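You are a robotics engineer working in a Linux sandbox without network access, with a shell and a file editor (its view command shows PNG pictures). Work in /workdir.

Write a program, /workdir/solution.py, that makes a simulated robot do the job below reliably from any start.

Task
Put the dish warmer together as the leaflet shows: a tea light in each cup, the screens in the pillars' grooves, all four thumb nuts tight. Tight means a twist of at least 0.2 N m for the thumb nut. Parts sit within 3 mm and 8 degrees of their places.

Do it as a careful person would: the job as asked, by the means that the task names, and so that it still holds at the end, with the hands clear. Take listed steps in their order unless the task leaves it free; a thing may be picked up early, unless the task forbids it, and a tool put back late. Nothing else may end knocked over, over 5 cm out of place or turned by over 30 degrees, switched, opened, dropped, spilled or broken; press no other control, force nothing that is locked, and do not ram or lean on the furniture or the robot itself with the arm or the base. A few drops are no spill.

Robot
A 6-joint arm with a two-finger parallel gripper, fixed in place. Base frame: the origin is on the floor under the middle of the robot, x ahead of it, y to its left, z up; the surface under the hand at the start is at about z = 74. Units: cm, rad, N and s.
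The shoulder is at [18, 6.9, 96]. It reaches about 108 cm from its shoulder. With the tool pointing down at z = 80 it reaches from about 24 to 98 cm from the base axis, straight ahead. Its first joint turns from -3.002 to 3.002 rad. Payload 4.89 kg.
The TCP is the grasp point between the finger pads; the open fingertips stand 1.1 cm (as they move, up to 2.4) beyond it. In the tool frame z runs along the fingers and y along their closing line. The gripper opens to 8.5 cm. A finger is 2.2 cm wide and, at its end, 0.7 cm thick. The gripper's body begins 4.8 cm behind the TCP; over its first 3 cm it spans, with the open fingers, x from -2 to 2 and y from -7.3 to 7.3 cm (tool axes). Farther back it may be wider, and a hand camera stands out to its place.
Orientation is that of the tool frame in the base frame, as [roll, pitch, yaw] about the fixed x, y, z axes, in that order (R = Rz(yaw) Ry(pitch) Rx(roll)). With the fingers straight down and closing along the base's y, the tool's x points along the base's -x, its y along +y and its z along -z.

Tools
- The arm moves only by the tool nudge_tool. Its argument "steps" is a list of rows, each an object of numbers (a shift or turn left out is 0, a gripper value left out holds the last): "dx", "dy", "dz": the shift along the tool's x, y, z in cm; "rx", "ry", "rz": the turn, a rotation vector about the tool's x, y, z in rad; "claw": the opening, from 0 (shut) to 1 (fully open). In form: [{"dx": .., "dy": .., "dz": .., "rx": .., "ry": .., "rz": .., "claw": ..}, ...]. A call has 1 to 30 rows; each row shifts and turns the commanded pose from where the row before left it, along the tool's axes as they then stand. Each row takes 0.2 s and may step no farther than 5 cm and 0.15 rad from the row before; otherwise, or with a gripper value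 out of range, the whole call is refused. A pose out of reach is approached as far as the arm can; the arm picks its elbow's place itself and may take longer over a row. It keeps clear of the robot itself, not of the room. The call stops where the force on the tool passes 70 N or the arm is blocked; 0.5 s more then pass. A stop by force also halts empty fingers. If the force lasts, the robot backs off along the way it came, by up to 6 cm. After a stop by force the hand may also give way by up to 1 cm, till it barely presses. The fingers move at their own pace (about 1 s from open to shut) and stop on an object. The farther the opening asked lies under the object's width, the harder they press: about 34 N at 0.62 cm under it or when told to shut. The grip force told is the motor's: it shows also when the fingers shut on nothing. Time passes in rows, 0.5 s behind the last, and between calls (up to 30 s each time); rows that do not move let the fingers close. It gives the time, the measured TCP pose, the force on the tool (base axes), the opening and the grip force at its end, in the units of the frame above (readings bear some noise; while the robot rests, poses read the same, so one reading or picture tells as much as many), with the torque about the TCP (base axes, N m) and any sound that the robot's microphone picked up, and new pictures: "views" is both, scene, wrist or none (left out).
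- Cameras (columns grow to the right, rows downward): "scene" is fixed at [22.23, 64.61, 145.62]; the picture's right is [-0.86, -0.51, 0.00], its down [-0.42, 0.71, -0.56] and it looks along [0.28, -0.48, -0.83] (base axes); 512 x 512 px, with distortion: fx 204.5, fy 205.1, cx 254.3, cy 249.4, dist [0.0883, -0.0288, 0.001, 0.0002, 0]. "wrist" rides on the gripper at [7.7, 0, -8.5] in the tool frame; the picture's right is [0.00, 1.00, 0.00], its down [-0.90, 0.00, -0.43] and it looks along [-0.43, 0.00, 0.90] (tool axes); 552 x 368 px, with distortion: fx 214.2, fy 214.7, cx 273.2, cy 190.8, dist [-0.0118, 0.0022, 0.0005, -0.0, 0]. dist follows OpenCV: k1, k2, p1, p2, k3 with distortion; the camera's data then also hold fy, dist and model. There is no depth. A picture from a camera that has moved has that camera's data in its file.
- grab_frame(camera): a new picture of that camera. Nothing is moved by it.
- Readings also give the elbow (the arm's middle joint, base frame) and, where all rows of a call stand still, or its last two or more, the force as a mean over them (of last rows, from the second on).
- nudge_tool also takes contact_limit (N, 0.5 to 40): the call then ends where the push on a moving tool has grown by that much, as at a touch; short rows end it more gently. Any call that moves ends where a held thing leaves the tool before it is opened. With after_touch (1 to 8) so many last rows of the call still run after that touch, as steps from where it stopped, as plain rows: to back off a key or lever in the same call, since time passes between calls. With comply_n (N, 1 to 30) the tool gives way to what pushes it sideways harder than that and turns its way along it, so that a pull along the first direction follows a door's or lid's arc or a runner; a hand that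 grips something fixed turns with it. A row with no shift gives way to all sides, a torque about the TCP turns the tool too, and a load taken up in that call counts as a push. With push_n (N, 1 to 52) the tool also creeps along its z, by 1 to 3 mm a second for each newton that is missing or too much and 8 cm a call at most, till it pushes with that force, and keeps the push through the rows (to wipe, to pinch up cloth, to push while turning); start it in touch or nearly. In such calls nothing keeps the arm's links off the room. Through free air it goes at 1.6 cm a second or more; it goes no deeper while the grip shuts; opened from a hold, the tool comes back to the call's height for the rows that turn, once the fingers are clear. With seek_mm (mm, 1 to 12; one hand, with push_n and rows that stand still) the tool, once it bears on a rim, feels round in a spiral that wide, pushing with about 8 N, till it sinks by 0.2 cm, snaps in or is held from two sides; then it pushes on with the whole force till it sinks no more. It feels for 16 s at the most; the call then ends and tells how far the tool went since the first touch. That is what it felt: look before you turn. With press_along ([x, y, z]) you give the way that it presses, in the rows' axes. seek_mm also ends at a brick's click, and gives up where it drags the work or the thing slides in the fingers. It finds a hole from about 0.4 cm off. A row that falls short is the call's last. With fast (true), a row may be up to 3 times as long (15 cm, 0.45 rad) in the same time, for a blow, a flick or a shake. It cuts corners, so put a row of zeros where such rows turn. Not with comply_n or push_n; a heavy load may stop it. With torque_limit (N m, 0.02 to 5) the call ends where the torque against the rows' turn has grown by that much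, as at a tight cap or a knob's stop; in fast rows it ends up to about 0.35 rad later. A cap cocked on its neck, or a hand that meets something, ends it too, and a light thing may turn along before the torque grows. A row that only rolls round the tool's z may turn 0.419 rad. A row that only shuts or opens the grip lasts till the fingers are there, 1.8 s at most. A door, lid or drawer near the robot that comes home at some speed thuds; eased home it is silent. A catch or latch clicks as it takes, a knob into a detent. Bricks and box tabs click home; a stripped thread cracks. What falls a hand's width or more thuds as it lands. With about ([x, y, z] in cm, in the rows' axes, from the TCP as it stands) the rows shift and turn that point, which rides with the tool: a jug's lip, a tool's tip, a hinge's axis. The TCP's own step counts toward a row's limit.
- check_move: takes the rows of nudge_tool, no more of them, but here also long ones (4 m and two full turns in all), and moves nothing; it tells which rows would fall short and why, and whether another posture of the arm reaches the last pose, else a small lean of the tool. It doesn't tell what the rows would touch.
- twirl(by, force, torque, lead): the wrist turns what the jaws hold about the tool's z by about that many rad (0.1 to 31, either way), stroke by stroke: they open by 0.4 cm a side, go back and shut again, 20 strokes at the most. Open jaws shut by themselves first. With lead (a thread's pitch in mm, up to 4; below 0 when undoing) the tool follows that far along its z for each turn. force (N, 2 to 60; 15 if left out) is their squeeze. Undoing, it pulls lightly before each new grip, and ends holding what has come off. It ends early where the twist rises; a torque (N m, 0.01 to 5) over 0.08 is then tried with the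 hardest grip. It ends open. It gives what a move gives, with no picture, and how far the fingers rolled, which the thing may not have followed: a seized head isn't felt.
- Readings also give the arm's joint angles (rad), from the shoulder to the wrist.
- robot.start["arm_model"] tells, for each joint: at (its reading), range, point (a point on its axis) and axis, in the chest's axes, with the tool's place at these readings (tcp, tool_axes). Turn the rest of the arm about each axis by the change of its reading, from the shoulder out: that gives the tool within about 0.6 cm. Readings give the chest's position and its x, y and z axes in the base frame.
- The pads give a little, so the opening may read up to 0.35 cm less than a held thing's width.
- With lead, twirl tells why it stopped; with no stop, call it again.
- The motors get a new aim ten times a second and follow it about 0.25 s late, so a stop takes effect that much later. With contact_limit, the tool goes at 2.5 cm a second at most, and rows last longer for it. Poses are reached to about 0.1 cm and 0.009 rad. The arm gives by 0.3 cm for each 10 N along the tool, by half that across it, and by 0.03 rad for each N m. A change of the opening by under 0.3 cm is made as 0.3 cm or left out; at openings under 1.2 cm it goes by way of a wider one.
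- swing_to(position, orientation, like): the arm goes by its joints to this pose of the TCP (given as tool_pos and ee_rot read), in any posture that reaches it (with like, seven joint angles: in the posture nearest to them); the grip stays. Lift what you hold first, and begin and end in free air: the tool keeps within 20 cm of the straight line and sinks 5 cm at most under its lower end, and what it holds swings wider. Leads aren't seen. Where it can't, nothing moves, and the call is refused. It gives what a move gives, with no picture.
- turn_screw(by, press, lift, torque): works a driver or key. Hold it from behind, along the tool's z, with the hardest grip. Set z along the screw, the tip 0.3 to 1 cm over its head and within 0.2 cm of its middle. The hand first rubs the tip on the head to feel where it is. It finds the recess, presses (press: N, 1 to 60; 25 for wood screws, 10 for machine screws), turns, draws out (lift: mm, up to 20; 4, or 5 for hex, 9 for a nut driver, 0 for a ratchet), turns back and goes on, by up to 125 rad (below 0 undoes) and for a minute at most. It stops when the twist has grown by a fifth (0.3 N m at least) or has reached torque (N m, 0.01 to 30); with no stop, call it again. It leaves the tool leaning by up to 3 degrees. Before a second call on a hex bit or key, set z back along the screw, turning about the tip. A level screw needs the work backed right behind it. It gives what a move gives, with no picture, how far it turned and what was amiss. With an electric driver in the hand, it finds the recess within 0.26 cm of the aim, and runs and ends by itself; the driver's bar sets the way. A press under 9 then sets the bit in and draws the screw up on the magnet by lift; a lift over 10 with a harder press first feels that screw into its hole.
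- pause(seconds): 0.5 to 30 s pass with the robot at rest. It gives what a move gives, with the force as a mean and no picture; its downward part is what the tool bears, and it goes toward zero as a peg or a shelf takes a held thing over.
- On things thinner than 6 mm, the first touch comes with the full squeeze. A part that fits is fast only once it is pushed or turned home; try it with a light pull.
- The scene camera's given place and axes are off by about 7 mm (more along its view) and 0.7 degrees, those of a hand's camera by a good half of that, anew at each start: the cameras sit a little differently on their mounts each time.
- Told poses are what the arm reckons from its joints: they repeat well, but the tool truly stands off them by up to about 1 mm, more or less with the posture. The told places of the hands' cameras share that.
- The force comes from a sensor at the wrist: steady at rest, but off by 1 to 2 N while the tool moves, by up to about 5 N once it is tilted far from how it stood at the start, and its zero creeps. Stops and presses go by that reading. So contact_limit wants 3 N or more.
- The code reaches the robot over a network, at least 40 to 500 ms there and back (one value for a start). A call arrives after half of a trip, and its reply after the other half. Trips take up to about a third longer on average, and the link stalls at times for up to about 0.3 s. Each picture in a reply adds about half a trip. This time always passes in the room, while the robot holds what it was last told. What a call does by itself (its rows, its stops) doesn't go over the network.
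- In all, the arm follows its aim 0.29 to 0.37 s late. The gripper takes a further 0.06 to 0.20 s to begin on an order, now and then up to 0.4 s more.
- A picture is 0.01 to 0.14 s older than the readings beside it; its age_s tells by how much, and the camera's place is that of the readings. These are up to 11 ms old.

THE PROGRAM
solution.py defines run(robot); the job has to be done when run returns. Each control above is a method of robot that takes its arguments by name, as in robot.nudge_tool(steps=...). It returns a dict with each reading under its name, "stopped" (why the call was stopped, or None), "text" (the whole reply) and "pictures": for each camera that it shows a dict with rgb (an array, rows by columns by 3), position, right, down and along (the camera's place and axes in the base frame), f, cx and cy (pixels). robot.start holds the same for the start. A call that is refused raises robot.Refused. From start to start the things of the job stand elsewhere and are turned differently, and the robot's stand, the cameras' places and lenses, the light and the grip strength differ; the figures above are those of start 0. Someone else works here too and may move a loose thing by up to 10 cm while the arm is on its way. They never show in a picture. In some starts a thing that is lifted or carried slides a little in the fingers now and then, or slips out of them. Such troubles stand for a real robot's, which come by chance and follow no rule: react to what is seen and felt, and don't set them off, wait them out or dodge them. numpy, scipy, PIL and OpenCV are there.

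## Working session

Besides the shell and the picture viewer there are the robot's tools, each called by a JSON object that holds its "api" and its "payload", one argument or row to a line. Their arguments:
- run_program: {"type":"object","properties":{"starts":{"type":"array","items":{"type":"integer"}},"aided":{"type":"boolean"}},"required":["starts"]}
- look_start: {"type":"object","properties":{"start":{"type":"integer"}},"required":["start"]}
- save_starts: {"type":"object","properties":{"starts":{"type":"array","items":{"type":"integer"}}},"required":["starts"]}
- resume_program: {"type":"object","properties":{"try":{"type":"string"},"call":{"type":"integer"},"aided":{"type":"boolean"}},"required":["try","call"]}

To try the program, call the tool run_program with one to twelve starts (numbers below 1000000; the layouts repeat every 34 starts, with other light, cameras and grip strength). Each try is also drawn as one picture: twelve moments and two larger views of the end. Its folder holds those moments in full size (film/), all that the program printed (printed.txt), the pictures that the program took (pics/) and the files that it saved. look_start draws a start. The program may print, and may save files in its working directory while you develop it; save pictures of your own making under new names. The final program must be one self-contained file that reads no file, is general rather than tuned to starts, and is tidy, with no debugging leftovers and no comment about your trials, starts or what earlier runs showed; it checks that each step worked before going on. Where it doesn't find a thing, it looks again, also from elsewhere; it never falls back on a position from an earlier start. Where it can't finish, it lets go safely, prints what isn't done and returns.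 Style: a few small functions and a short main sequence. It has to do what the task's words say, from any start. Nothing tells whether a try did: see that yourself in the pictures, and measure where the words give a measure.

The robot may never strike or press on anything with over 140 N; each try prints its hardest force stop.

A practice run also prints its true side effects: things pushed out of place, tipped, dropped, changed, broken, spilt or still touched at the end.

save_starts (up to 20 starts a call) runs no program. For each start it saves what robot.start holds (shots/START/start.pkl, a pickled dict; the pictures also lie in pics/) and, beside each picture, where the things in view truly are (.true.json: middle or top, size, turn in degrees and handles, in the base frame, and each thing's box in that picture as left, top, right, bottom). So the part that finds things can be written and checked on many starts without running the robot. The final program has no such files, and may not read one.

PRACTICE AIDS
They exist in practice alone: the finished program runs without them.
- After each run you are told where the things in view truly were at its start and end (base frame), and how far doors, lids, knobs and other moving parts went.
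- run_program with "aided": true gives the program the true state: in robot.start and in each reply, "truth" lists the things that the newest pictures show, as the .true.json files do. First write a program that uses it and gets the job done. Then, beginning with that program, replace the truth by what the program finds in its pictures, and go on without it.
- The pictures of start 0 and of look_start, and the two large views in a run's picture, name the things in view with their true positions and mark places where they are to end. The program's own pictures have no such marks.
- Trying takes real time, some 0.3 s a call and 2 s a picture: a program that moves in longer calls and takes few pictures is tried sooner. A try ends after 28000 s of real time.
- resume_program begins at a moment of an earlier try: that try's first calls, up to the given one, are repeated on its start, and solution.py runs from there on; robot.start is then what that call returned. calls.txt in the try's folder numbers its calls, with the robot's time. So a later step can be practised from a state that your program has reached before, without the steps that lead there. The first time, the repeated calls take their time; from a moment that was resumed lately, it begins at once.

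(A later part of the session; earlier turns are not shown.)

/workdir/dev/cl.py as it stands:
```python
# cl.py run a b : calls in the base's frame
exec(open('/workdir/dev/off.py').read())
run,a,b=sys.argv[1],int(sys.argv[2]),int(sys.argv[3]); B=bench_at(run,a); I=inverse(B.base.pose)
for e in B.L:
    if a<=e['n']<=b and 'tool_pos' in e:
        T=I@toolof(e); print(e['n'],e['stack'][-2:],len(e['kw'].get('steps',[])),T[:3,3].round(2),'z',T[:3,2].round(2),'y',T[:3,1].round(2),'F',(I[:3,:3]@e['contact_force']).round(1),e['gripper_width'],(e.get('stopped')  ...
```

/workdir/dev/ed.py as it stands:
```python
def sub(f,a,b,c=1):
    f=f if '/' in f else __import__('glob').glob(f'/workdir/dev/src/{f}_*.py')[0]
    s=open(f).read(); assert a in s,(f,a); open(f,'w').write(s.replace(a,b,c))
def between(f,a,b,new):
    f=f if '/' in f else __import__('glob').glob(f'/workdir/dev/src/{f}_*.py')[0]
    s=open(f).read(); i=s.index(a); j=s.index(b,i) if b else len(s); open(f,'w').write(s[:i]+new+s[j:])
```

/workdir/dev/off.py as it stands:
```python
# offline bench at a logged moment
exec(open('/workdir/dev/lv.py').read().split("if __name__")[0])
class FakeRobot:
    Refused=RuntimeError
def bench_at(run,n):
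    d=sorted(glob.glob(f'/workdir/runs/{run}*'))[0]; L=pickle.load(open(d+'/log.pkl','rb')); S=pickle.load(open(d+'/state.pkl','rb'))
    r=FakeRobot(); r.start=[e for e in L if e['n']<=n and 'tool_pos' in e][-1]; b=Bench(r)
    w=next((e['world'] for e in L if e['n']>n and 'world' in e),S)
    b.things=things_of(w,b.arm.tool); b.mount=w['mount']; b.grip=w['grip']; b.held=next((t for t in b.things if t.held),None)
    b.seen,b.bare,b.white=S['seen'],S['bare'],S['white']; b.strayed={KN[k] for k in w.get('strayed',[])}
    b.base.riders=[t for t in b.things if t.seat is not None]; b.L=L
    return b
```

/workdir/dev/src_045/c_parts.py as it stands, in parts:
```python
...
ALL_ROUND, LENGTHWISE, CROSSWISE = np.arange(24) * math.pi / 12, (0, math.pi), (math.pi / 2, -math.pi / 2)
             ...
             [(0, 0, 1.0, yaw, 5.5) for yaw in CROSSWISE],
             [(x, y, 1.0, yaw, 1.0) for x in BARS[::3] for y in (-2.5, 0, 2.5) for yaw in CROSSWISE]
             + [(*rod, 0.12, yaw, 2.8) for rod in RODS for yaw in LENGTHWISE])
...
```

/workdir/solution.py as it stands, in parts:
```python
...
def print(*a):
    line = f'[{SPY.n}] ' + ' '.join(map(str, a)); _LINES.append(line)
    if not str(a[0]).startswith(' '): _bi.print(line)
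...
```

View /workdir/dev/out/a.jpg

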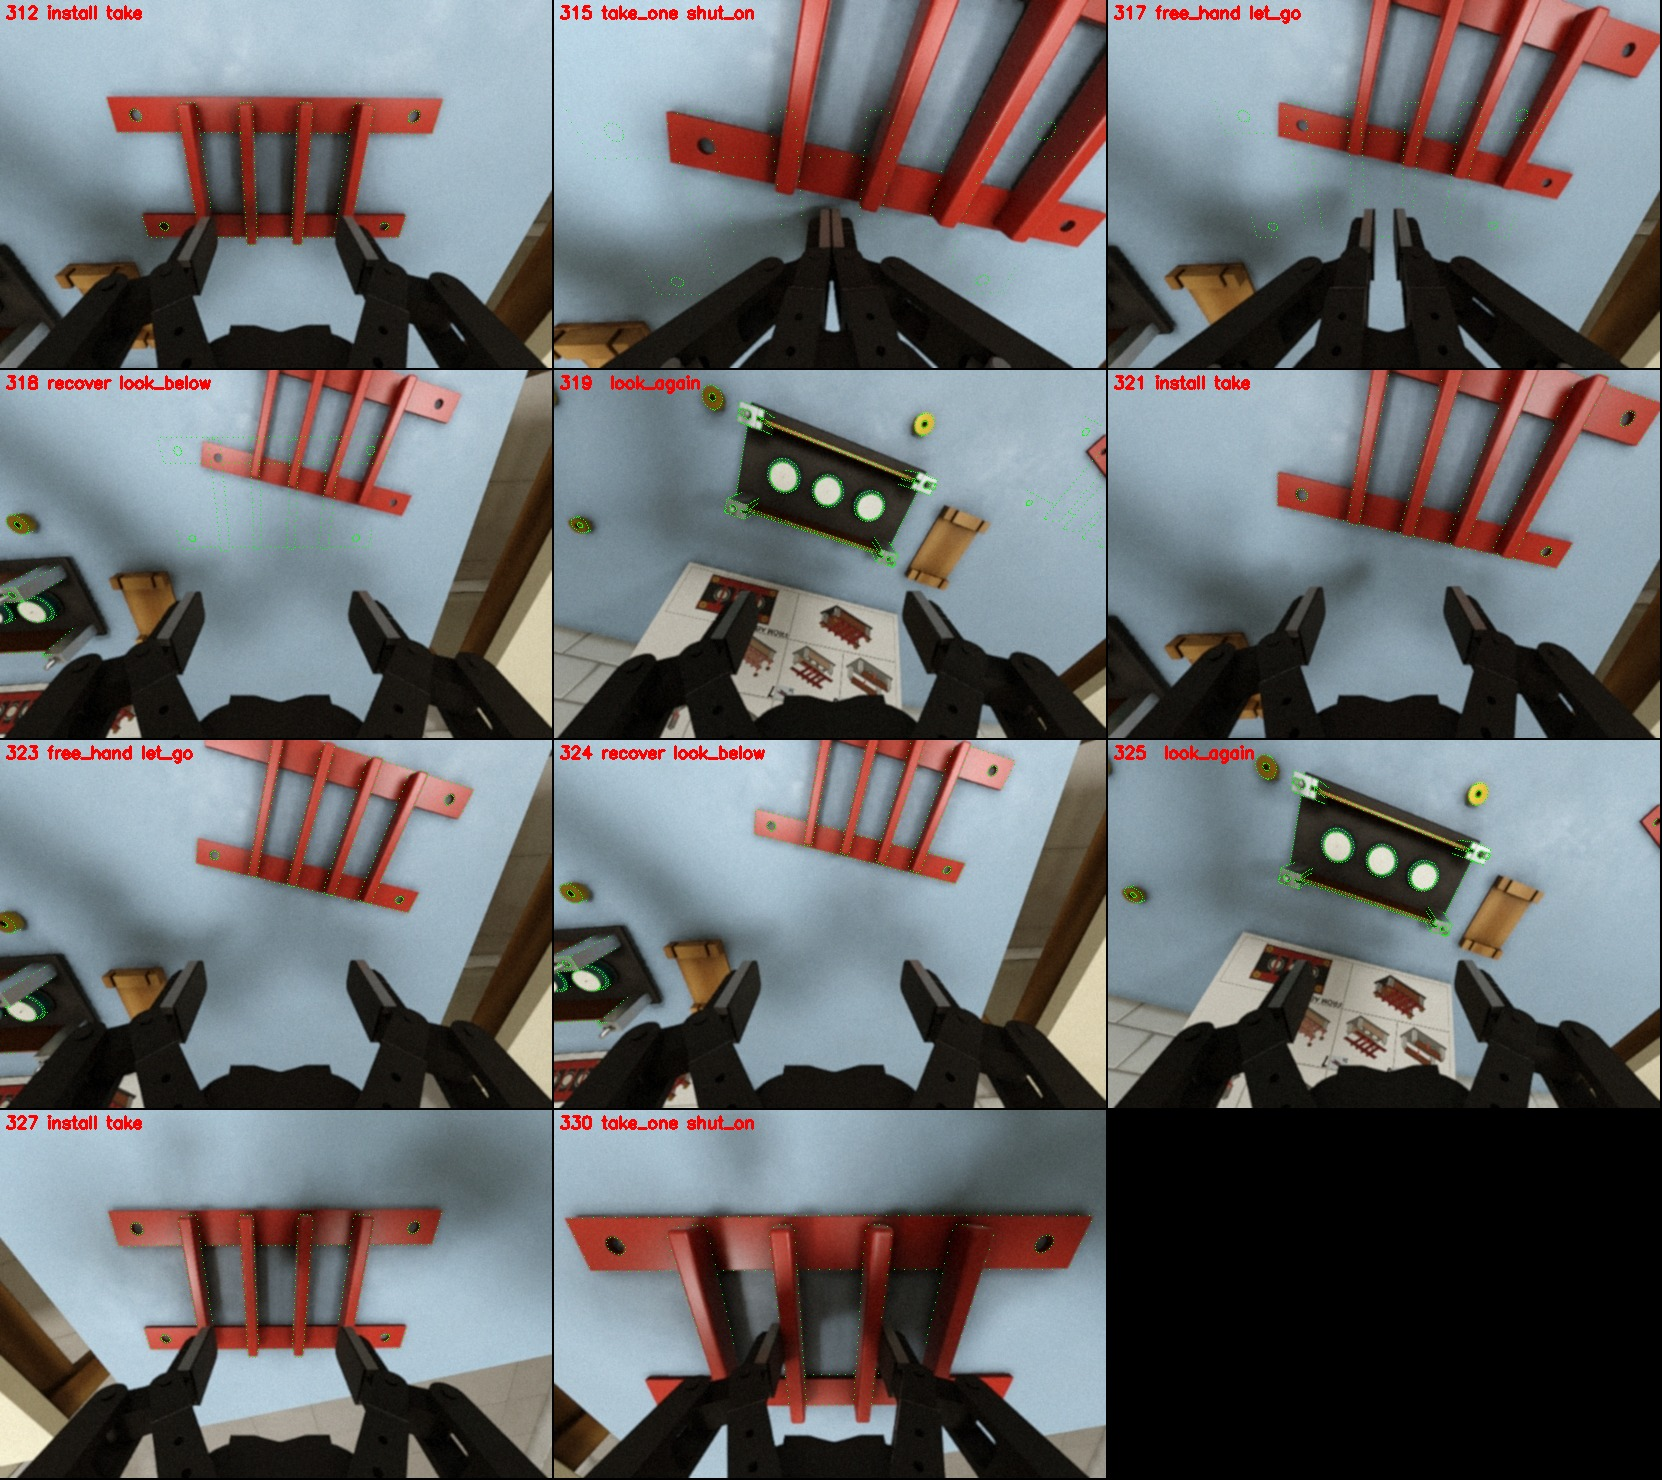

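```bash
cd /workdir; ls -ld --time-style=+%H:%M runs/044_start* runs/045_start* | awk '{print $6,$7}' | sort | tr '\n' ' '; python - <<'EOF'
import sys; sys.path.insert(0,'/workdir/dev')
from ed import *
sub('c','for y in (-2.5, 0, 2.5) for yaw in CROSSWISE]','for y in (0, -2.5, 2.5, -5.4, 5.4) for yaw in CROSSWISE]')
EOF
timeout 550 python dev/t_drag2.py 10 | grep -B1 fail; python dev/cl.py 045_start67 266 280 | cut -c1-220
```

```text
07:51 runs/044_start62 07:53 runs/044_start57 08:18 runs/044_start59 08:19 runs/044_start64 08:20 runs/044_start65 08:21 runs/044_start60 08:21 runs/044_start63 08:22 runs/044_start58 08:22 runs/044_start66 08:26 runs/044_start61 09:23 runs/045_start96 09:25 runs/045_start67 09:26 runs/045_start69 09:26 runs/045_start73 09:27 runs/045_start91 09:28 runs/045_start68 09:28 runs/045_start74 09:29 runs/045_start71 09:31 runs/045_start72 09:38 runs/045_start70 14 [111.   9.] (True, [([-21.0, 12.0], 0.35)])
    fail 114 ['x', 'x', 'x', 'x', 'x'] 0
    fail 113 ['x', 'x', 'x', 'x', 'x'] 0
--
23 [111.   1.] (True, [([-21.0, 21.0], 0.35)])
    fail 113 ['x', 'x', 'x', 'x', 'x'] 1
266 ['drag', 'take'] 10 [30.6  -8.21 13.42] z [ 0.12 -0.12 -0.98] y [ 0.69  0.72 -0.  ] F [ 0.2 -0.6 -0.5] 4.49 
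267 ['drag', 'take'] 3 [30.57 -8.23  9.61] z [ 0.12 -0.12 -0.98] y [ 0.69  0.72 -0.  ] F [ 0.6 -0.8  0.1] 4.49 
268 ['drag', 'take'] 1 [30.74 -8.35  9.62] z [ 0.12 -0.12 -0.98] y [ 0.7   0.71 -0.  ] F [ 0.6 -0.5  0. ] 4.49 
269 ['drag', 'take'] 5 [31.62 -9.19  2.74] z [ 0.12 -0.12 -0.98] y [ 0.7   0.71 -0.  ] F [ 0.6 -0.8  0.1] 4.49 
270 ['take', 'shut_on'] 2 [31.6  -9.19  2.75] z [ 0.12 -0.12 -0.98] y [ 0.7   0.71 -0.  ] F [ 0.4 -0.7  0.9] 2.79 
271 ['take_one', 'drag'] 30 [33.03  7.61  3.02] z [ 0.12 -0.13 -0.98] y [ 0.7   0.71 -0.01] F [ 1.  -0.7 -0.1] 0.0 stopped in row 18: the held thing left t
272 ['free_hand', 'free_hand'] 0 [33.    7.56  3.03] z [ 0.12 -0.13 -0.98] y [ 0.7   0.71 -0.01] F [ 1.  -0.6  0. ] 0.0 
273 ['free_hand', 'let_go'] 2 [33.    7.56  3.04] z [ 0.12 -0.13 -0.98] y [ 0.7   0.71 -0.01] F [ 0.8 -0.8  0.2] 1.09 
274 ['free_hand', 'let_go'] 6 [32.18  8.48  9.88] z [ 0.12 -0.13 -0.98] y [ 0.7   0.71 -0.01] F [-0.1 -0.7 -0.8] 1.09 
276 ['look_again', 'look_below'] 5 [34.33  6.4  20.04] z [ 0. -0. -1.] y [0.7  0.71 0.  ] F [-0.3 -0.6  0.5] 8.47 
277 ['recover', 'look_again'] 10 [ 1.09 -2.79 27.  ] z [-0. -0. -1.] y [ 0.94  0.35 -0.  ] F [ 0.5 -0.1 -0.1] 8.47 
278 ['drag', 'take'] 8 [32.98  6.69 13.09] z [-0.01 -0.   -1.  ] y [ 0.76  0.64 -0.01] F [-0.3  0.1 -0.2] 4.49 
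279 ['drag', 'take'] 3 [32.91  6.71  9.54] z [-0.   -0.01 -1.  ] y [ 0.76  0.65 -0.01] F [-0.2 -0.2  0.5] 4.49 
280 ['drag', 'take'] 1 [32.92  6.72  9.55] z [-0.   -0.01 -1.  ] y [ 0.76  0.65 -0.01] F [-0.2 -0.2  0.5] 4.49 
```

```bash
cd /workdir && cat dev/src/*.py > solution.py && wc solution.py && python3 -B -c "import solution; print('ok')" && grep -n "open(\|pickle\|truth\|print(" solution.py; ls
```

```text
 1828 11322 90049 solution.py
ok
610:def footprint(thing):
632:        inside = footprint(thing)
697:    inside = footprint(thing)
1806:        print(f"Trouble: {trouble}.")
1828:    print("Not in place: " + ", ".join(left) if left else "The dish warmer is put together.")
dev
pics
runs
shots
solution.py
start0
```

{"api": "run_program", "payload": {
  "starts": [75,76,77,78,79,80,81,82,83,84]
}}

```text
start 75: the program ran to its end; ended at 1353 s after 342 calls; force stops 0; side effects: none; picture: runs/046_start75/film.png
truly, at the start (base frame, cm): warmer base middle [73.6, -34.8, 78.5], turned -136.0 degrees; candle cup middle [55.8, -76.8, 74.7], turned -111.0 degrees; tea light middle [66.3, -58.5, 74.9], turned 133.0 degrees; candle cup middle [52.4, -33.7, 74.7], turned -79.0 degrees; tea light middle [55.3, -46.5, 74.9], turned 0.0 degrees; candle cup middle [37.4, -40.0, 74.7], turned -114.0 degrees; tea light middle [45.6, -59.1, 74.9], turned -135.0 degrees; grooved pillar middle [93.0, -37.7, 77.1], turned -139.0 degrees; grooved pillar middle [62.7, -50.5, 77.1], turned -25.0 degrees; grooved pillar middle [53.1, -55.8, 77.1], turned -152.0 degrees; grooved pillar middle [80.1, -52.3, 77.1], turned -31.0 degrees; wind screen middle [90.5, -21.2, 76.9], turned -45.0 degrees; wind screen middle [87.0, -24.7, 76.9], turned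 -45.0 degrees; top grate middle [106.1, -9.8, 75.1], turned 157.0 degrees; thumb nut middle [76.3, -57.1, 74.7], turned -179.0 degrees; thumb nut middle [66.7, -67.2, 74.7], turned 75.0 degrees
truly, at the end (base frame, cm): warmer base middle [73.6, -34.8, 78.5], turned -136.0 degrees; candle cup middle [73.6, -34.9, 75.9], turned -20.0 degrees; tea light middle [68.8, -39.5, 76.6], turned -74.0 degrees; candle cup middle [68.7, -39.6, 75.9], turned 140.0 degrees; tea light middle [73.6, -34.9, 76.6], turned -59.0 degrees; grooved pillar middle [69.5, -46.5, 78.3], turned 45.0 degrees; grooved pillar middle [61.9, -38.6, 78.3], turned 44.0 degrees; wind screen middle [69.8, -30.9, 77.5], turned 44.0 degrees; top grate middle [73.6, -34.9, 82.5], turned 44.0 degrees; thumb nut middle [61.5, -38.9, 82.6], turned 42.0 degrees; thumb nut middle [69.2, -46.8, 82.6], turned 86.0 degrees; leaflet middle [93.8, -59.2, 87.3], turned -137.0 degrees
The dish warmer is put together.

start 76: the program ran to its end; ended at 1576 s after 380 calls; force stops 1, the hardest at 70 N; side effects: none; picture: runs/046_start76/film.png
truly, at the start (base frame, cm): warmer base middle [59.4, -19.5, 78.5], turned 158.0 degrees; candle cup middle [52.6, -47.4, 74.7], turned -132.0 degrees; tea light middle [75.0, -32.1, 74.9], turned -161.0 degrees; candle cup middle [37.8, -62.0, 74.7], turned 139.0 degrees; tea light middle [27.4, -36.5, 74.9], turned 174.0 degrees; candle cup middle [64.4, -54.9, 74.7], turned -176.0 degrees; tea light middle [31.6, -55.0, 74.9], turned 169.0 degrees; grooved pillar middle [67.2, -68.2, 77.1], turned -63.0 degrees; grooved pillar middle [75.9, -42.9, 77.1], turned 69.0 degrees; grooved pillar middle [41.1, -37.8, 77.1], turned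 -29.0 degrees; grooved pillar middle [47.1, -62.7, 77.1], turned 43.0 degrees; wind screen middle [83.4, -14.1, 76.9], turned -45.0 degrees; wind screen middle [79.9, -17.6, 76.9], turned -45.0 degrees; top grate middle [98.2, -2.6, 75.1], turned -52.0 degrees; thumb nut middle [60.8, -47.1, 74.7], turned 158.0 degrees; thumb nut middle [47.5, -51.9, 74.7], turned -92.0 degrees
truly, at the end (base frame, cm): warmer base middle [59.3, -19.5, 78.5], turned 158.0 degrees; candle cup middle [65.6, -22.0, 75.9], turned -139.0 degrees; tea light middle [53.1, -16.9, 76.6], turned -17.0 degrees; candle cup middle [59.3, -19.5, 75.9], turned -138.0 degrees; tea light middle [65.5, -22.1, 76.6], turned -87.0 degrees; candle cup middle [53.1, -16.9, 75.9], turned 35.0 degrees; tea light middle [59.4, -19.5, 76.6], turned -136.0 degrees; grooved pillar middle [71.8, -18.6, 78.3], turned 158.0 degrees; grooved pillar middle [67.7, -28.7, 78.3], turned 158.0 degrees; grooved pillar middle [47.0, -20.4, 78.3], turned -22.0 degrees; grooved pillar middle [51.1, -10.3, 78.3], turned -22.0 degrees; wind screen middle [57.4, -24.6, 77.5], turned -22.0 degrees; wind screen middle [61.5, -14.4, 77.5], turned 158.0 degrees; top grate middle [59.4, -19.5, 82.5], turned 158.0 degrees; thumb nut middle [72.0, -18.7, 82.6], turned -120.0 degrees; thumb nut middle [67.9, -28.9, 82.6], turned -56.0 degrees
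Trouble: stopped in row 1: the force on the tool passed its limit at 70 N (the readings are from after the stop); the commanded pose is now the measured one.
Trouble: the fingers shut to 3.4 cm on the tea light.
The dish warmer is put together.

start 77: the program ran to its end; ended at 1675 s after 477 calls; force stops 0; side effects: none; picture: runs/046_start77/film.png
truly, at the start (base frame, cm): warmer base middle [72.1, -36.7, 78.5], turned -135.0 degrees; candle cup middle [87.4, -44.0, 74.7], turned 119.0 degrees; tea light middle [39.6, -34.7, 74.9], turned -103.0 degrees; candle cup middle [49.7, -42.5, 74.7], turned 118.0 degrees; tea light middle [59.2, -56.3, 74.9], turned 136.0 degrees; candle cup middle [58.1, -74.5, 74.7], turned 123.0 degrees; tea light middle [38.9, -47.6, 74.9], turned 33.0 degrees; grooved pillar middle [62.9, -69.3, 77.1], turned -32.0 degrees; grooved pillar middle [76.0, -50.9, 77.1], turned -96.0 degrees; grooved pillar middle [72.0, -57.1, 77.1], turned -96.0 degrees; grooved pillar middle [55.6, -37.5, 77.1], turned 43.0 degrees; wind screen middle [90.5, -21.2, 76.9], turned -45.0 degrees; wind screen middle [87.0, -24.7, 76.9], turned -45.0 degrees; top grate middle [95.7, -0.1, 75.1], turned 161.0 degrees; thumb nut middle [48.6, -30.6, 74.7], turned -157.0 degrees; thumb nut middle [53.1, -65.0, 74.7], turned 36.0 degrees
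truly, at the end (base frame, cm): warmer base middle [72.2, -36.8, 78.5], turned -135.0 degrees; tea light middle [67.3, -41.6, 76.6], turned -180.0 degrees; candle cup middle [67.3, -41.6, 75.9], turned -17.0 degrees; candle cup middle [72.2, -36.8, 75.9], turned -132.0 degrees; tea light middle [72.1, -36.7, 76.6], turned 63.0 degrees; grooved pillar middle [68.2, -48.5, 78.3], turned 46.0 degrees; grooved pillar middle [60.4, -40.7, 78.3], turned 45.0 degrees; grooved pillar middle [76.2, -25.0, 78.3], turned -135.0 degrees; wind screen middle [68.2, -32.9, 77.5], turned 45.0 degrees; wind screen middle [76.1, -40.7, 77.5], turned 44.0 degrees; top grate middle [72.2, -36.8, 82.5], turned 45.0 degrees; thumb nut middle [76.4, -24.7, 82.6], turned -115.0 degrees; thumb nut middle [67.9, -48.8, 82.6], turned 19.0 degrees; thumb nut middle [84.2, -32.5, 82.6], turned -134.0 degrees; thumb nut middle [60.1, -41.0, 82.6], turned -108.0 degrees; leaflet middle [92.4, -62.1, 87.3], turned -133.0 degrees
Trouble: the screen does not go into its grooves.
The dish warmer is put together.

start 78: the program ran to its end; ended at 1456 s after 363 calls; force stops 0; side effects: none; picture: runs/046_start78/film.png
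truly, at the start (base frame, cm): warmer base middle [60.6, 25.6, 78.5], turned 80.0 degrees; candle cup middle [65.7, -1.4, 74.7], turned -63.0 degrees; tea light middle [53.5, -14.5, 74.9], turned -12.0 degrees; candle cup middle [76.5, 18.2, 74.7], turned -170.0 degrees; tea light middle [69.4, -17.4, 74.9], turned -49.0 degrees; candle cup middle [85.3, 4.8, 74.7], turned -84.0 degrees; tea light middle [42.2, 1.0, 74.9], turned -178.0 degrees; grooved pillar middle [63.6, 6.0, 77.1], turned -1.0 degrees; grooved pillar middle [88.3, -8.5, 77.1], turned -89.0 degrees; grooved pillar middle [74.8, 9.4, 77.1], turned -24.0 degrees; grooved pillar middle [57.9, 6.2, 77.1], turned -57.0 degrees; wind screen middle [64.0, 49.0, 76.9], turned 0.0 degrees; wind screen middle [64.0, 44.0, 76.9], turned 0.0 degrees; top grate middle [62.1, 70.7, 75.1], turned 47.0 degrees; thumb nut middle [70.5, -11.4, 74.7], turned 160.0 degrees; thumb nut middle [37.2, -5.9, 74.7], turned 92.0 degrees
truly, at the end (base frame, cm): warmer base middle [60.6, 25.6, 78.5], turned 80.0 degrees; candle cup middle [59.4, 19.0, 75.9], turned 137.0 degrees; tea light middle [59.4, 19.1, 76.6], turned -66.0 degrees; candle cup middle [60.6, 25.6, 75.9], turned -151.0 degrees; tea light middle [60.6, 25.7, 76.6], turned 15.0 degrees; candle cup middle [61.9, 32.3, 75.9], turned 71.0 degrees; tea light middle [61.8, 32.3, 76.6], turned -36.0 degrees; grooved pillar middle [67.9, 35.6, 78.3], turned -100.0 degrees; grooved pillar middle [64.1, 13.7, 78.3], turned 80.0 degrees; grooved pillar middle [53.2, 15.7, 78.3], turned 80.0 degrees; grooved pillar middle [57.2, 37.5, 78.3], turned -100.0 degrees; wind screen middle [55.2, 26.6, 77.5], turned 80.0 degrees; wind screen middle [66.0, 24.7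, 77.5], turned 80.0 degrees; top grate middle [60.7, 25.7, 82.5], turned 80.0 degrees; thumb nut middle [53.2, 15.3, 82.6], turned 9.0 degrees; thumb nut middle [64.0, 13.3, 82.6], turned -10.0 degrees
The dish warmer is put together.

start 79: the program ran to its end; ended at 1809 s after 342 calls; force stops 0; side effects: none; picture: runs/046_start79/film.png
truly, at the start (base frame, cm): warmer base middle [68.1, -28.8, 78.5], turned -18.0 degrees; candle cup middle [54.3, -45.2, 74.7], turned -120.0 degrees; tea light middle [41.4, -67.4, 74.9], turned -55.0 degrees; candle cup middle [32.7, -40.7, 74.7], turned -140.0 degrees; tea light middle [44.1, -53.2, 74.9], turned -129.0 degrees; candle cup middle [48.7, -35.5, 74.7], turned 63.0 degrees; tea light middle [38.1, -59.4, 74.9], turned 90.0 degrees; grooved pillar middle [65.0, -53.3, 77.1], turned 57.0 degrees; grooved pillar middle [60.2, -77.0, 77.1], turned -74.0 degrees; grooved pillar middle [53.1, -67.0, 77.1], turned 86.0 degrees; grooved pillar middle [41.1, -30.3, 77.1], turned 7.0 degrees; wind screen middle [87.0, -17.6, 76.9], turned -45.0 degrees; wind screen middle [83.4, -21.2, 76.9], turned -45.0 degrees; top grate middle [89.0, -2.7, 75.1], turned 143.0 degrees; thumb nut middle [61.3, -58.8, 74.7], turned 130.0 degrees; thumb nut middle [37.2, -25.2, 74.7], turned 49.0 degrees
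truly, at the end (base frame, cm): warmer base middle [68.1, -28.8, 78.5], turned -18.0 degrees; candle cup middle [74.6, -31.0, 75.9], turned -128.0 degrees; tea light middle [74.6, -31.0, 76.6], turned -44.0 degrees; candle cup middle [68.2, -28.8, 75.9], turned 120.0 degrees; tea light middle [68.1, -28.8, 76.6], turned 174.0 degrees; grooved pillar middle [59.4, -20.1, 78.3], turned -20.0 degrees; grooved pillar middle [80.5, -27.2, 78.3], turned 162.0 degrees; grooved pillar middle [77.0, -37.6, 78.3], turned 162.0 degrees; grooved pillar middle [55.9, -30.6, 78.3], turned -18.0 degrees; wind screen middle [69.9, -23.6, 77.5], turned -18.0 degrees; wind screen middle [66.4, -34.1, 77.5], turned -18.0 degrees; top grate middle [68.2, -28.9, 82.5], turned -18.0 degrees; thumb nut middle [80.8, -27.2, 82.6], turned 133.0 degrees; thumb nut middle [55.5, -30.4, 82.6], turned -62.0 degrees; thumb nut middle [77.3, -37.7, 82.6], turned -59.0 degrees; thumb nut middle [59.0, -20.0, 82.6], turned -8.0 degrees
The dish warmer is put together.

start 80: the program ran to its end; ended at 2107 s after 594 calls; force stops 0; side effects: none; picture: runs/046_start80/film.png
truly, at the start (base frame, cm): warmer base middle [72.7, -23.7, 78.5], turned 106.0 degrees; candle cup middle [73.3, -50.5, 74.7], turned -113.0 degrees; tea light middle [71.5, -65.0, 74.9], turned 34.0 degrees; candle cup middle [56.8, -50.2, 74.7], turned -16.0 degrees; tea light middle [52.1, -28.8, 74.9], turned -166.0 degrees; candle cup middle [37.2, -43.4, 74.7], turned -4.0 degrees; tea light middle [57.9, -62.9, 74.9], turned 146.0 degrees; grooved pillar middle [85.8, -38.1, 77.1], turned -165.0 degrees; grooved pillar middle [43.6, -55.8, 77.1], turned 41.0 degrees; grooved pillar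 middle [58.7, -35.6, 77.1], turned 179.0 degrees; grooved pillar middle [68.2, -44.9, 77.1], turned 175.0 degrees; wind screen middle [97.6, -14.1, 76.9], turned -45.0 degrees; wind screen middle [94.0, -17.7, 76.9], turned -45.0 degrees; top grate middle [109.9, 0.7, 75.1], turned 112.0 degrees; thumb nut middle [49.1, -48.1, 74.7], turned -84.0 degrees; thumb nut middle [86.2, -61.4, 74.7], turned 153.0 degrees
truly, at the end (base frame, cm): warmer base middle [72.7, -23.7, 78.5], turned 106.0 degrees; candle cup middle [72.7, -23.8, 75.9], turned -15.0 degrees; tea light middle [74.6, -30.1, 76.6], turned 119.0 degrees; candle cup middle [74.6, -30.2, 75.9], turned -42.0 degrees; tea light middle [72.6, -23.7, 76.6], turned 146.0 degrees; grooved pillar middle [70.5, -35.9, 78.3], turned 106.0 degrees; grooved pillar middle [81.1, -32.8, 78.3], turned 106.0 degrees; grooved pillar middle [64.2, -14.6, 78.3], turned -74.0 degrees; grooved pillar middle [74.8, -11.4, 78.3], turned -74.0 degrees; wind screen middle [67.4, -25.3, 77.5], turned -74.0 degrees; wind screen middle [77.9, -22.1, 77.5], turned -74.0 degrees; top grate middle [72.7, -23.7, 82.5], turned 106.0 degrees; thumb nut middle [64.1, -14.2, 82.6], turned 111.0 degrees; thumb nut middle [81.2, -33.2, 82.6], turned 103.0 degrees; thumb nut middle [74.7, -11.1, 82.6], turned -118.0 degrees; thumb nut middle [70.6, -36.3, 82.6], turned -137.0 degrees
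Trouble: stopped in row 4: the held thing left the tool; the commanded pose is now the measured one.
Trouble: the pillar cannot be gripped.
Trouble: stopped in row 4: the held thing left the tool; the commanded pose is now the measured one.
Trouble: stopped in row 8: the held thing left the tool; the commanded pose is now the measured one.
The dish warmer is put together.

start 81: the program ran to its end; ended at 866 s after 336 calls; force stops 0; side effects: none; picture: runs/046_start81/film.png
truly, at the start (base frame, cm): warmer base middle [78.9, -29.9, 78.5], turned -134.0 degrees; candle cup middle [66.3, -43.3, 74.7], turned -107.0 degrees; tea light middle [59.9, -54.3, 74.9], turned 116.0 degrees; candle cup middle [40.1, -56.2, 74.7], turned 132.0 degrees; tea light middle [58.9, -64.7, 74.9], turned -115.0 degrees; candle cup middle [41.2, -27.9, 74.7], turned 2.0 degrees; tea light middle [83.2, -67.0, 74.9], turned -4.0 degrees; grooved pillar middle [59.7, -40.1, 77.1], turned 105.0 degrees; grooved pillar middle [56.6, -29.8, 77.1], turned 68.0 degrees; grooved pillar middle [49.8, -44.0, 77.1], turned 158.0 degrees; grooved pillar middle [49.8, -18.2, 77.1], turned -55.0 degrees; wind screen middle [97.6, -14.1, 76.9], turned -45.0 degrees; wind screen middle [94.1, -17.6, 76.9], turned -45.0 degrees; top grate middle [103.1, 7.5, 75.1], turned 175.0 degrees; thumb nut middle [76.0, -51.2, 74.7], turned 126.0 degrees; thumb nut middle [94.8, -34.2, 74.7], turned -50.0 degrees
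truly, at the end (base frame, cm): warmer base middle [78.9, -29.9, 78.5], turned -134.0 degrees; candle cup middle [83.7, -25.0, 75.9], turned -61.0 degrees; tea light middle [74.3, -34.8, 76.6], turned 39.0 degrees; candle cup middle [78.9, -29.8, 75.9], turned -136.0 degrees; tea light middle [78.8, -29.9, 76.6], turned -75.0 degrees; candle cup middle [74.2, -34.8, 75.9], turned -118.0 degrees; tea light middle [83.8, -25.0, 76.6], turned 26.0 degrees; grooved pillar middle [75.2, -41.7, 78.3], turned 46.0 degrees; grooved pillar middle [90.6, -25.7, 78.3], turned -134.0 degrees; grooved pillar middle [67.3, -34.1, 78.3], turned 46.0 degrees; grooved pillar middle [82.8, -18.0, 78.3], turned -134.0 degrees; wind screen middle [75.0, -26.0, 77.5], turned 46.0 degrees; wind screen middle [82.9, -33.7, 77.5], turned 46.0 degrees; top grate middle [103.1, 7.5, 75.1], turned 175.0 degrees; thumb nut middle [76.0, -51.2, 74.7], turned 126.0 degrees; thumb nut middle [94.8, -34.2, 74.7], turned -50.0 degrees
Trouble: the fingers met something over the grate.
Trouble: the fingers met something over the grate.
Trouble: the fingers met something over the grate.
Trouble: the fingers met something over the grate.
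Trouble: the fingers met something over the grate.
Trouble: the fingers met something over the grate.
Trouble: the fingers met something over the grate.
Trouble: the fingers met something over the grate.
Trouble: the fingers met something over the grate.
Trouble: the fingers met something over the grate.
Not in place: 1 x grate, 4 x thumb nut

start 82: the program ran to its end; ended at 1347 s after 350 calls; force stops 0; side effects: none; picture: runs/046_start82/film.png
truly, at the start (base frame, cm): warmer base middle [78.3, -19.4, 78.5], turned -133.0 degrees; candle cup middle [47.1, -48.5, 74.7], turned 5.0 degrees; tea light middle [46.4, -25.1, 74.9], turned -113.0 degrees; candle cup middle [63.1, -54.0, 74.7], turned -21.0 degrees; tea light middle [68.8, -60.2, 74.9], turned -63.0 degrees; candle cup middle [56.1, -41.5, 74.7], turned -1.0 degrees; tea light middle [77.5, -37.6, 74.9], turned 32.0 degrees; grooved pillar middle [59.7, -12.3, 77.1], turned -85.0 degrees; grooved pillar middle [56.6, -20.3, 77.1], turned 134.0 degrees; grooved pillar middle [35.7, -33.3, 77.1], turned 174.0 degrees; grooved pillar middle [52.1, -57.5, 77.1], turned -170.0 degrees; wind screen middle [97.6, -7.0, 76.9], turned -45.0 degrees; wind screen middle [94.0, -10.6, 76.9], turned -45.0 degrees; top grate middle [110.8, 9.1, 75.1], turned 62.0 degrees; thumb nut middle [57.4, -32.8, 74.7], turned -130.0 degrees; thumb nut middle [89.1, -31.5, 74.7], turned 40.0 degrees
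truly, at the end (base frame, cm): warmer base middle [78.3, -19.4, 78.5], turned -133.0 degrees; candle cup middle [73.7, -24.4, 75.9], turned -113.0 degrees; tea light middle [73.8, -24.4, 76.6], turned 175.0 degrees; candle cup middle [78.3, -19.4, 75.9], turned 80.0 degrees; tea light middle [78.3, -19.4, 76.6], turned 35.0 degrees; grooved pillar middle [66.8, -23.8, 78.3], turned 48.0 degrees; grooved pillar middle [90.0, -15.0, 78.3], turned -131.0 degrees; grooved pillar middle [81.8, -7.5, 78.3], turned -132.0 degrees; grooved pillar middle [74.8, -31.3, 78.3], turned 47.0 degrees; wind screen middle [74.3, -15.6, 77.5], turned 47.0 degrees; wind screen middle [82.4, -23.1, 77.5], turned 47.0 degrees; top grate middle [78.4, -19.3, 82.5], turned 47.0 degrees; thumb nut middle [82.1, -7.2, 82.6], turned -87.0 degrees; thumb nut middle [74.5, -31.6, 82.6], turned 10.0 degrees; thumb nut middle [90.2, -14.7, 82.6], turned -9.0 degrees; thumb nut middle [66.5, -24.1, 82.6], turned 116.0 degrees
Trouble: stopped in row 2: the held thing left the tool; the commanded pose is now the measured one.
The dish warmer is put together.

start 83: the program ran to its end; ended at 2491 s after 1022 calls; force stops 0; side effects: none; picture: runs/046_start83/film.png
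truly, at the start (base frame, cm): warmer base middle [67.4, -27.7, 78.5], turned -111.0 degrees; candle cup middle [44.5, -62.1, 74.7], turned 130.0 degrees; tea light middle [77.6, -64.7, 74.9], turned 79.0 degrees; candle cup middle [48.0, -44.8, 74.7], turned -78.0 degrees; tea light middle [84.1, -35.5, 74.9], turned -50.0 degrees; candle cup middle [60.8, -57.5, 74.7], turned 53.0 degrees; tea light middle [28.5, -40.8, 74.9], turned -141.0 degrees; grooved pillar middle [53.3, -52.2, 77.1], turned 149.0 degrees; grooved pillar middle [46.5, -35.5, 77.1], turned 175.0 degrees; grooved pillar middle [61.4, -66.7, 77.1], turned -155.0 degrees; grooved pillar middle [57.1, -72.2, 77.1], turned -143.0 degrees; wind screen middle [94.0, -17.7, 76.9], turned -45.0 degrees; wind screen middle [90.5, -21.2, 76.9], turned -45.0 degrees; top grate middle [111.1, -10.3, 75.1], turned 146.0 degrees; thumb nut middle [34.4, -61.4, 74.7], turned -2.0 degrees; thumb nut middle [72.9, -51.6, 74.7], turned -75.0 degrees
truly, at the end (base frame, cm): warmer base middle [67.4, -27.7, 78.5], turned -111.0 degrees; candle cup middle [67.4, -27.7, 75.9], turned 140.0 degrees; tea light middle [69.9, -21.4, 76.6], turned 150.0 degrees; candle cup middle [65.0, -34.0, 75.9], turned -159.0 degrees; tea light middle [67.5, -27.7, 76.6], turned -56.0 degrees; candle cup middle [69.8, -21.4, 75.9], turned -148.0 degrees; tea light middle [65.0, -33.9, 76.6], turned 167.0 degrees; grooved pillar middle [76.5, -19.3, 78.3], turned -111.0 degrees; grooved pillar middle [66.3, -15.3, 78.3], turned -111.0 degrees; grooved pillar middle [32.3, -36.8, 77.1], turned 45.0 degrees; grooved pillar middle [58.3, -36.2, 78.3], turned 69.0 degrees; wind screen middle [94.0, -17.7, 76.9], turned -45.0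 degrees; wind screen middle [90.5, -21.2, 76.9], turned -45.0 degrees; top grate middle [111.1, -10.3, 75.1], turned 146.0 degrees; thumb nut middle [34.4, -61.4, 74.7], turned -2.0 degrees; thumb nut middle [65.0, -50.7, 74.7], turned -86.0 degrees
Trouble: the fingers shut to 0.0 cm on the cup.
Trouble: stopped in row 5: the held thing left the tool; the commanded pose is now the measured one.
Trouble: the pillar cannot be gripped.
Trouble: the pillar cannot be gripped.
Trouble: the pillar cannot be gripped.
Trouble: the pillar cannot be gripped.
Trouble: the pillar cannot be gripped.
Trouble: the pillar cannot be gripped.
Trouble: the pillar cannot be gripped.
Trouble: stopped in row 12: the held thing left the tool; the commanded pose is now the measured one.
Trouble: the pillar cannot be gripped.
Trouble: the pillar cannot be gripped.
Not in place: 1 x grate, 2 x screen, 4 x thumb nut, 1 x pillar

start 84: the program ran to its end; ended at 2879 s after 765 calls; force stops 0; side effects: none; picture: runs/046_start84/film.png
truly, at the start (base frame, cm): warmer base middle [68.6, -26.1, 78.5], turned -135.0 degrees; candle cup middle [43.3, -23.4, 74.7], turned 46.0 degrees; tea light middle [52.5, -44.2, 74.9], turned -160.0 degrees; candle cup middle [41.4, -66.6, 74.7], turned 27.0 degrees; tea light middle [36.7, -37.7, 74.9], turned -177.0 degrees; candle cup middle [48.0, -34.1, 74.7], turned 60.0 degrees; tea light middle [29.4, -40.5, 74.9], turned 99.0 degrees; grooved pillar middle [76.4, -33.9, 77.1], turned 71.0 degrees; grooved pillar middle [42.5, -54.5, 77.1], turned -58.0 degrees; grooved pillar middle [57.4, -63.1, 77.1], turned -170.0 degrees; grooved pillar middle [71.0, -40.5, 77.1], turned 157.0 degrees; wind screen middle [87.0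, -10.6, 76.9], turned -45.0 degrees; wind screen middle [83.4, -14.1, 76.9], turned -45.0 degrees; top grate middle [104.6, 3.0, 75.1], turned 177.0 degrees; thumb nut middle [64.4, -11.5, 74.7], turned 165.0 degrees; thumb nut middle [60.5, -18.4, 74.7], turned -94.0 degrees
truly, at the end (base frame, cm): warmer base middle [68.6, -26.1, 78.5], turned -135.0 degrees; candle cup middle [63.9, -31.0, 75.9], turned -74.0 degrees; tea light middle [73.3, -21.3, 76.6], turned -17.0 degrees; candle cup middle [73.3, -21.4, 75.9], turned 176.0 degrees; tea light middle [68.5, -26.1, 76.6], turned -113.0 degrees; candle cup middle [68.6, -26.1, 75.9], turned 135.0 degrees; tea light middle [63.8, -30.9, 76.6], turned 54.0 degrees; grooved pillar middle [56.8, -30.1, 78.3], turned 45.0 degrees; grooved pillar middle [72.7, -14.3, 78.3], turned -136.0 degrees; grooved pillar middle [64.6, -37.9, 78.3], turned 46.0 degrees; grooved pillar middle [80.3, -22.1, 78.3], turned -135.0 degrees; wind screen middle [64.8, -22.1, 77.5], turned 45.0 degrees; wind screen middle [72.4, -30.0, 77.5], turned 45.0 degrees; top grate middle [68.6, -26.2, 82.5], turned 45.0 degrees; thumb nut middle [80.6, -21.9, 82.6], turned -147.0 degrees; thumb nut middle [75.7, -11.8, 75.4], turned -126.0 degrees
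Trouble: the thumb nut does not screw down tight.
Trouble: no thumb nut was found.
Trouble: no thumb nut was found.
Trouble: no thumb nut was found.
Trouble: no thumb nut was found.
Trouble: no thumb nut was found.
Trouble: no thumb nut was found.
Trouble: no thumb nut was found.
Trouble: no thumb nut was found.
Trouble: no thumb nut was found.
Trouble: no thumb nut was found.
Not in place: 1 x thumb nut
```

```bash
cd /workdir && ls runs/046_start81 runs/046_start81/pics | head -30 && cat runs/046_start81/printed.txt | head -30 && tail -60 runs/046_start81/calls.txt | cut -c1-260
```

```text
runs/046_start81:
calls.txt
film
film.png
pics
printed.txt
solution.py

runs/046_start81/pics:
000_scene.json
000_scene.png
000_wrist.json
000_wrist.png
001_wrist.json
001_wrist.png
002_wrist.json
002_wrist.png
004_wrist.json
004_wrist.png
005_wrist.json
005_wrist.png
007_wrist.json
007_wrist.png
008_wrist.json
008_wrist.png
010_wrist.json
010_wrist.png
011_wrist.json
011_wrist.png
013_wrist.json
Trouble: the fingers met something over the grate.
Trouble: the fingers met something over the grate.
Trouble: the fingers met something over the grate.
Trouble: the fingers met something over the grate.
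Trouble: the fingers met something over the grate.
Trouble: the fingers met something over the grate.
Trouble: the fingers met something over the grate.
Trouble: the fingers met something over the grate.
Trouble: the fingers met something over the grate.
Trouble: the fingers met something over the grate.
Not in place: 1 x grate, 4 x thumb nut
277 718.8 s nudge_tool
278 721.0 s nudge_tool
279 723.1 s nudge_tool
280 726.6 s nudge_tool
281 730.6 s nudge_tool
282 733.2 s nudge_tool
283 734.9 s nudge_tool
284 738.2 s nudge_tool
285 740.0 s nudge_tool
286 742.2 s nudge_tool
287 744.3 s nudge_tool
288 747.7 s nudge_tool
289 751.7 s nudge_tool
290 754.3 s nudge_tool
291 756.0 s nudge_tool
292 759.4 s nudge_tool
293 761.0 s nudge_tool
294 763.3 s nudge_tool
295 765.3 s nudge_tool
296 768.8 s nudge_tool
297 772.1 s nudge_tool
298 773.8 s nudge_tool
299 775.6 s nudge_tool
300 778.9 s nudge_tool
301 780.7 s nudge_tool
302 783.0 s nudge_tool
303 785.0 s nudge_tool
304 788.4 s nudge_tool
305 791.6 s nudge_tool
306 793.2 s nudge_tool
307 794.9 s nudge_tool
308 798.3 s nudge_tool
309 800.2 s nudge_tool
310 802.4 s nudge_tool
311 804.4 s nudge_tool
312 807.9 s nudge_tool
313 811.2 s nudge_tool
314 812.8 s nudge_tool
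315 814.5 s nudge_tool
316 817.9 s nudge_tool
317 819.7 s nudge_tool
318 822.0 s nudge_tool
319 824.0 s nudge_tool
320 827.4 s nudge_tool
321 830.6 s nudge_tool
322 832.2 s nudge_tool
323 833.9 s nudge_tool
324 837.3 s nudge_tool
325 838.9 s nudge_tool
326 841.1 s nudge_tool
327 843.1 s nudge_tool
328 846.5 s nudge_tool
329 849.8 s nudge_tool
330 851.4 s nudge_tool
331 853.1 s nudge_tool
332 856.4 s nudge_tool
333 858.0 s nudge_tool
334 860.2 s nudge_tool
335 862.3 s nudge_tool
336 865.7 s nudge_tool
```

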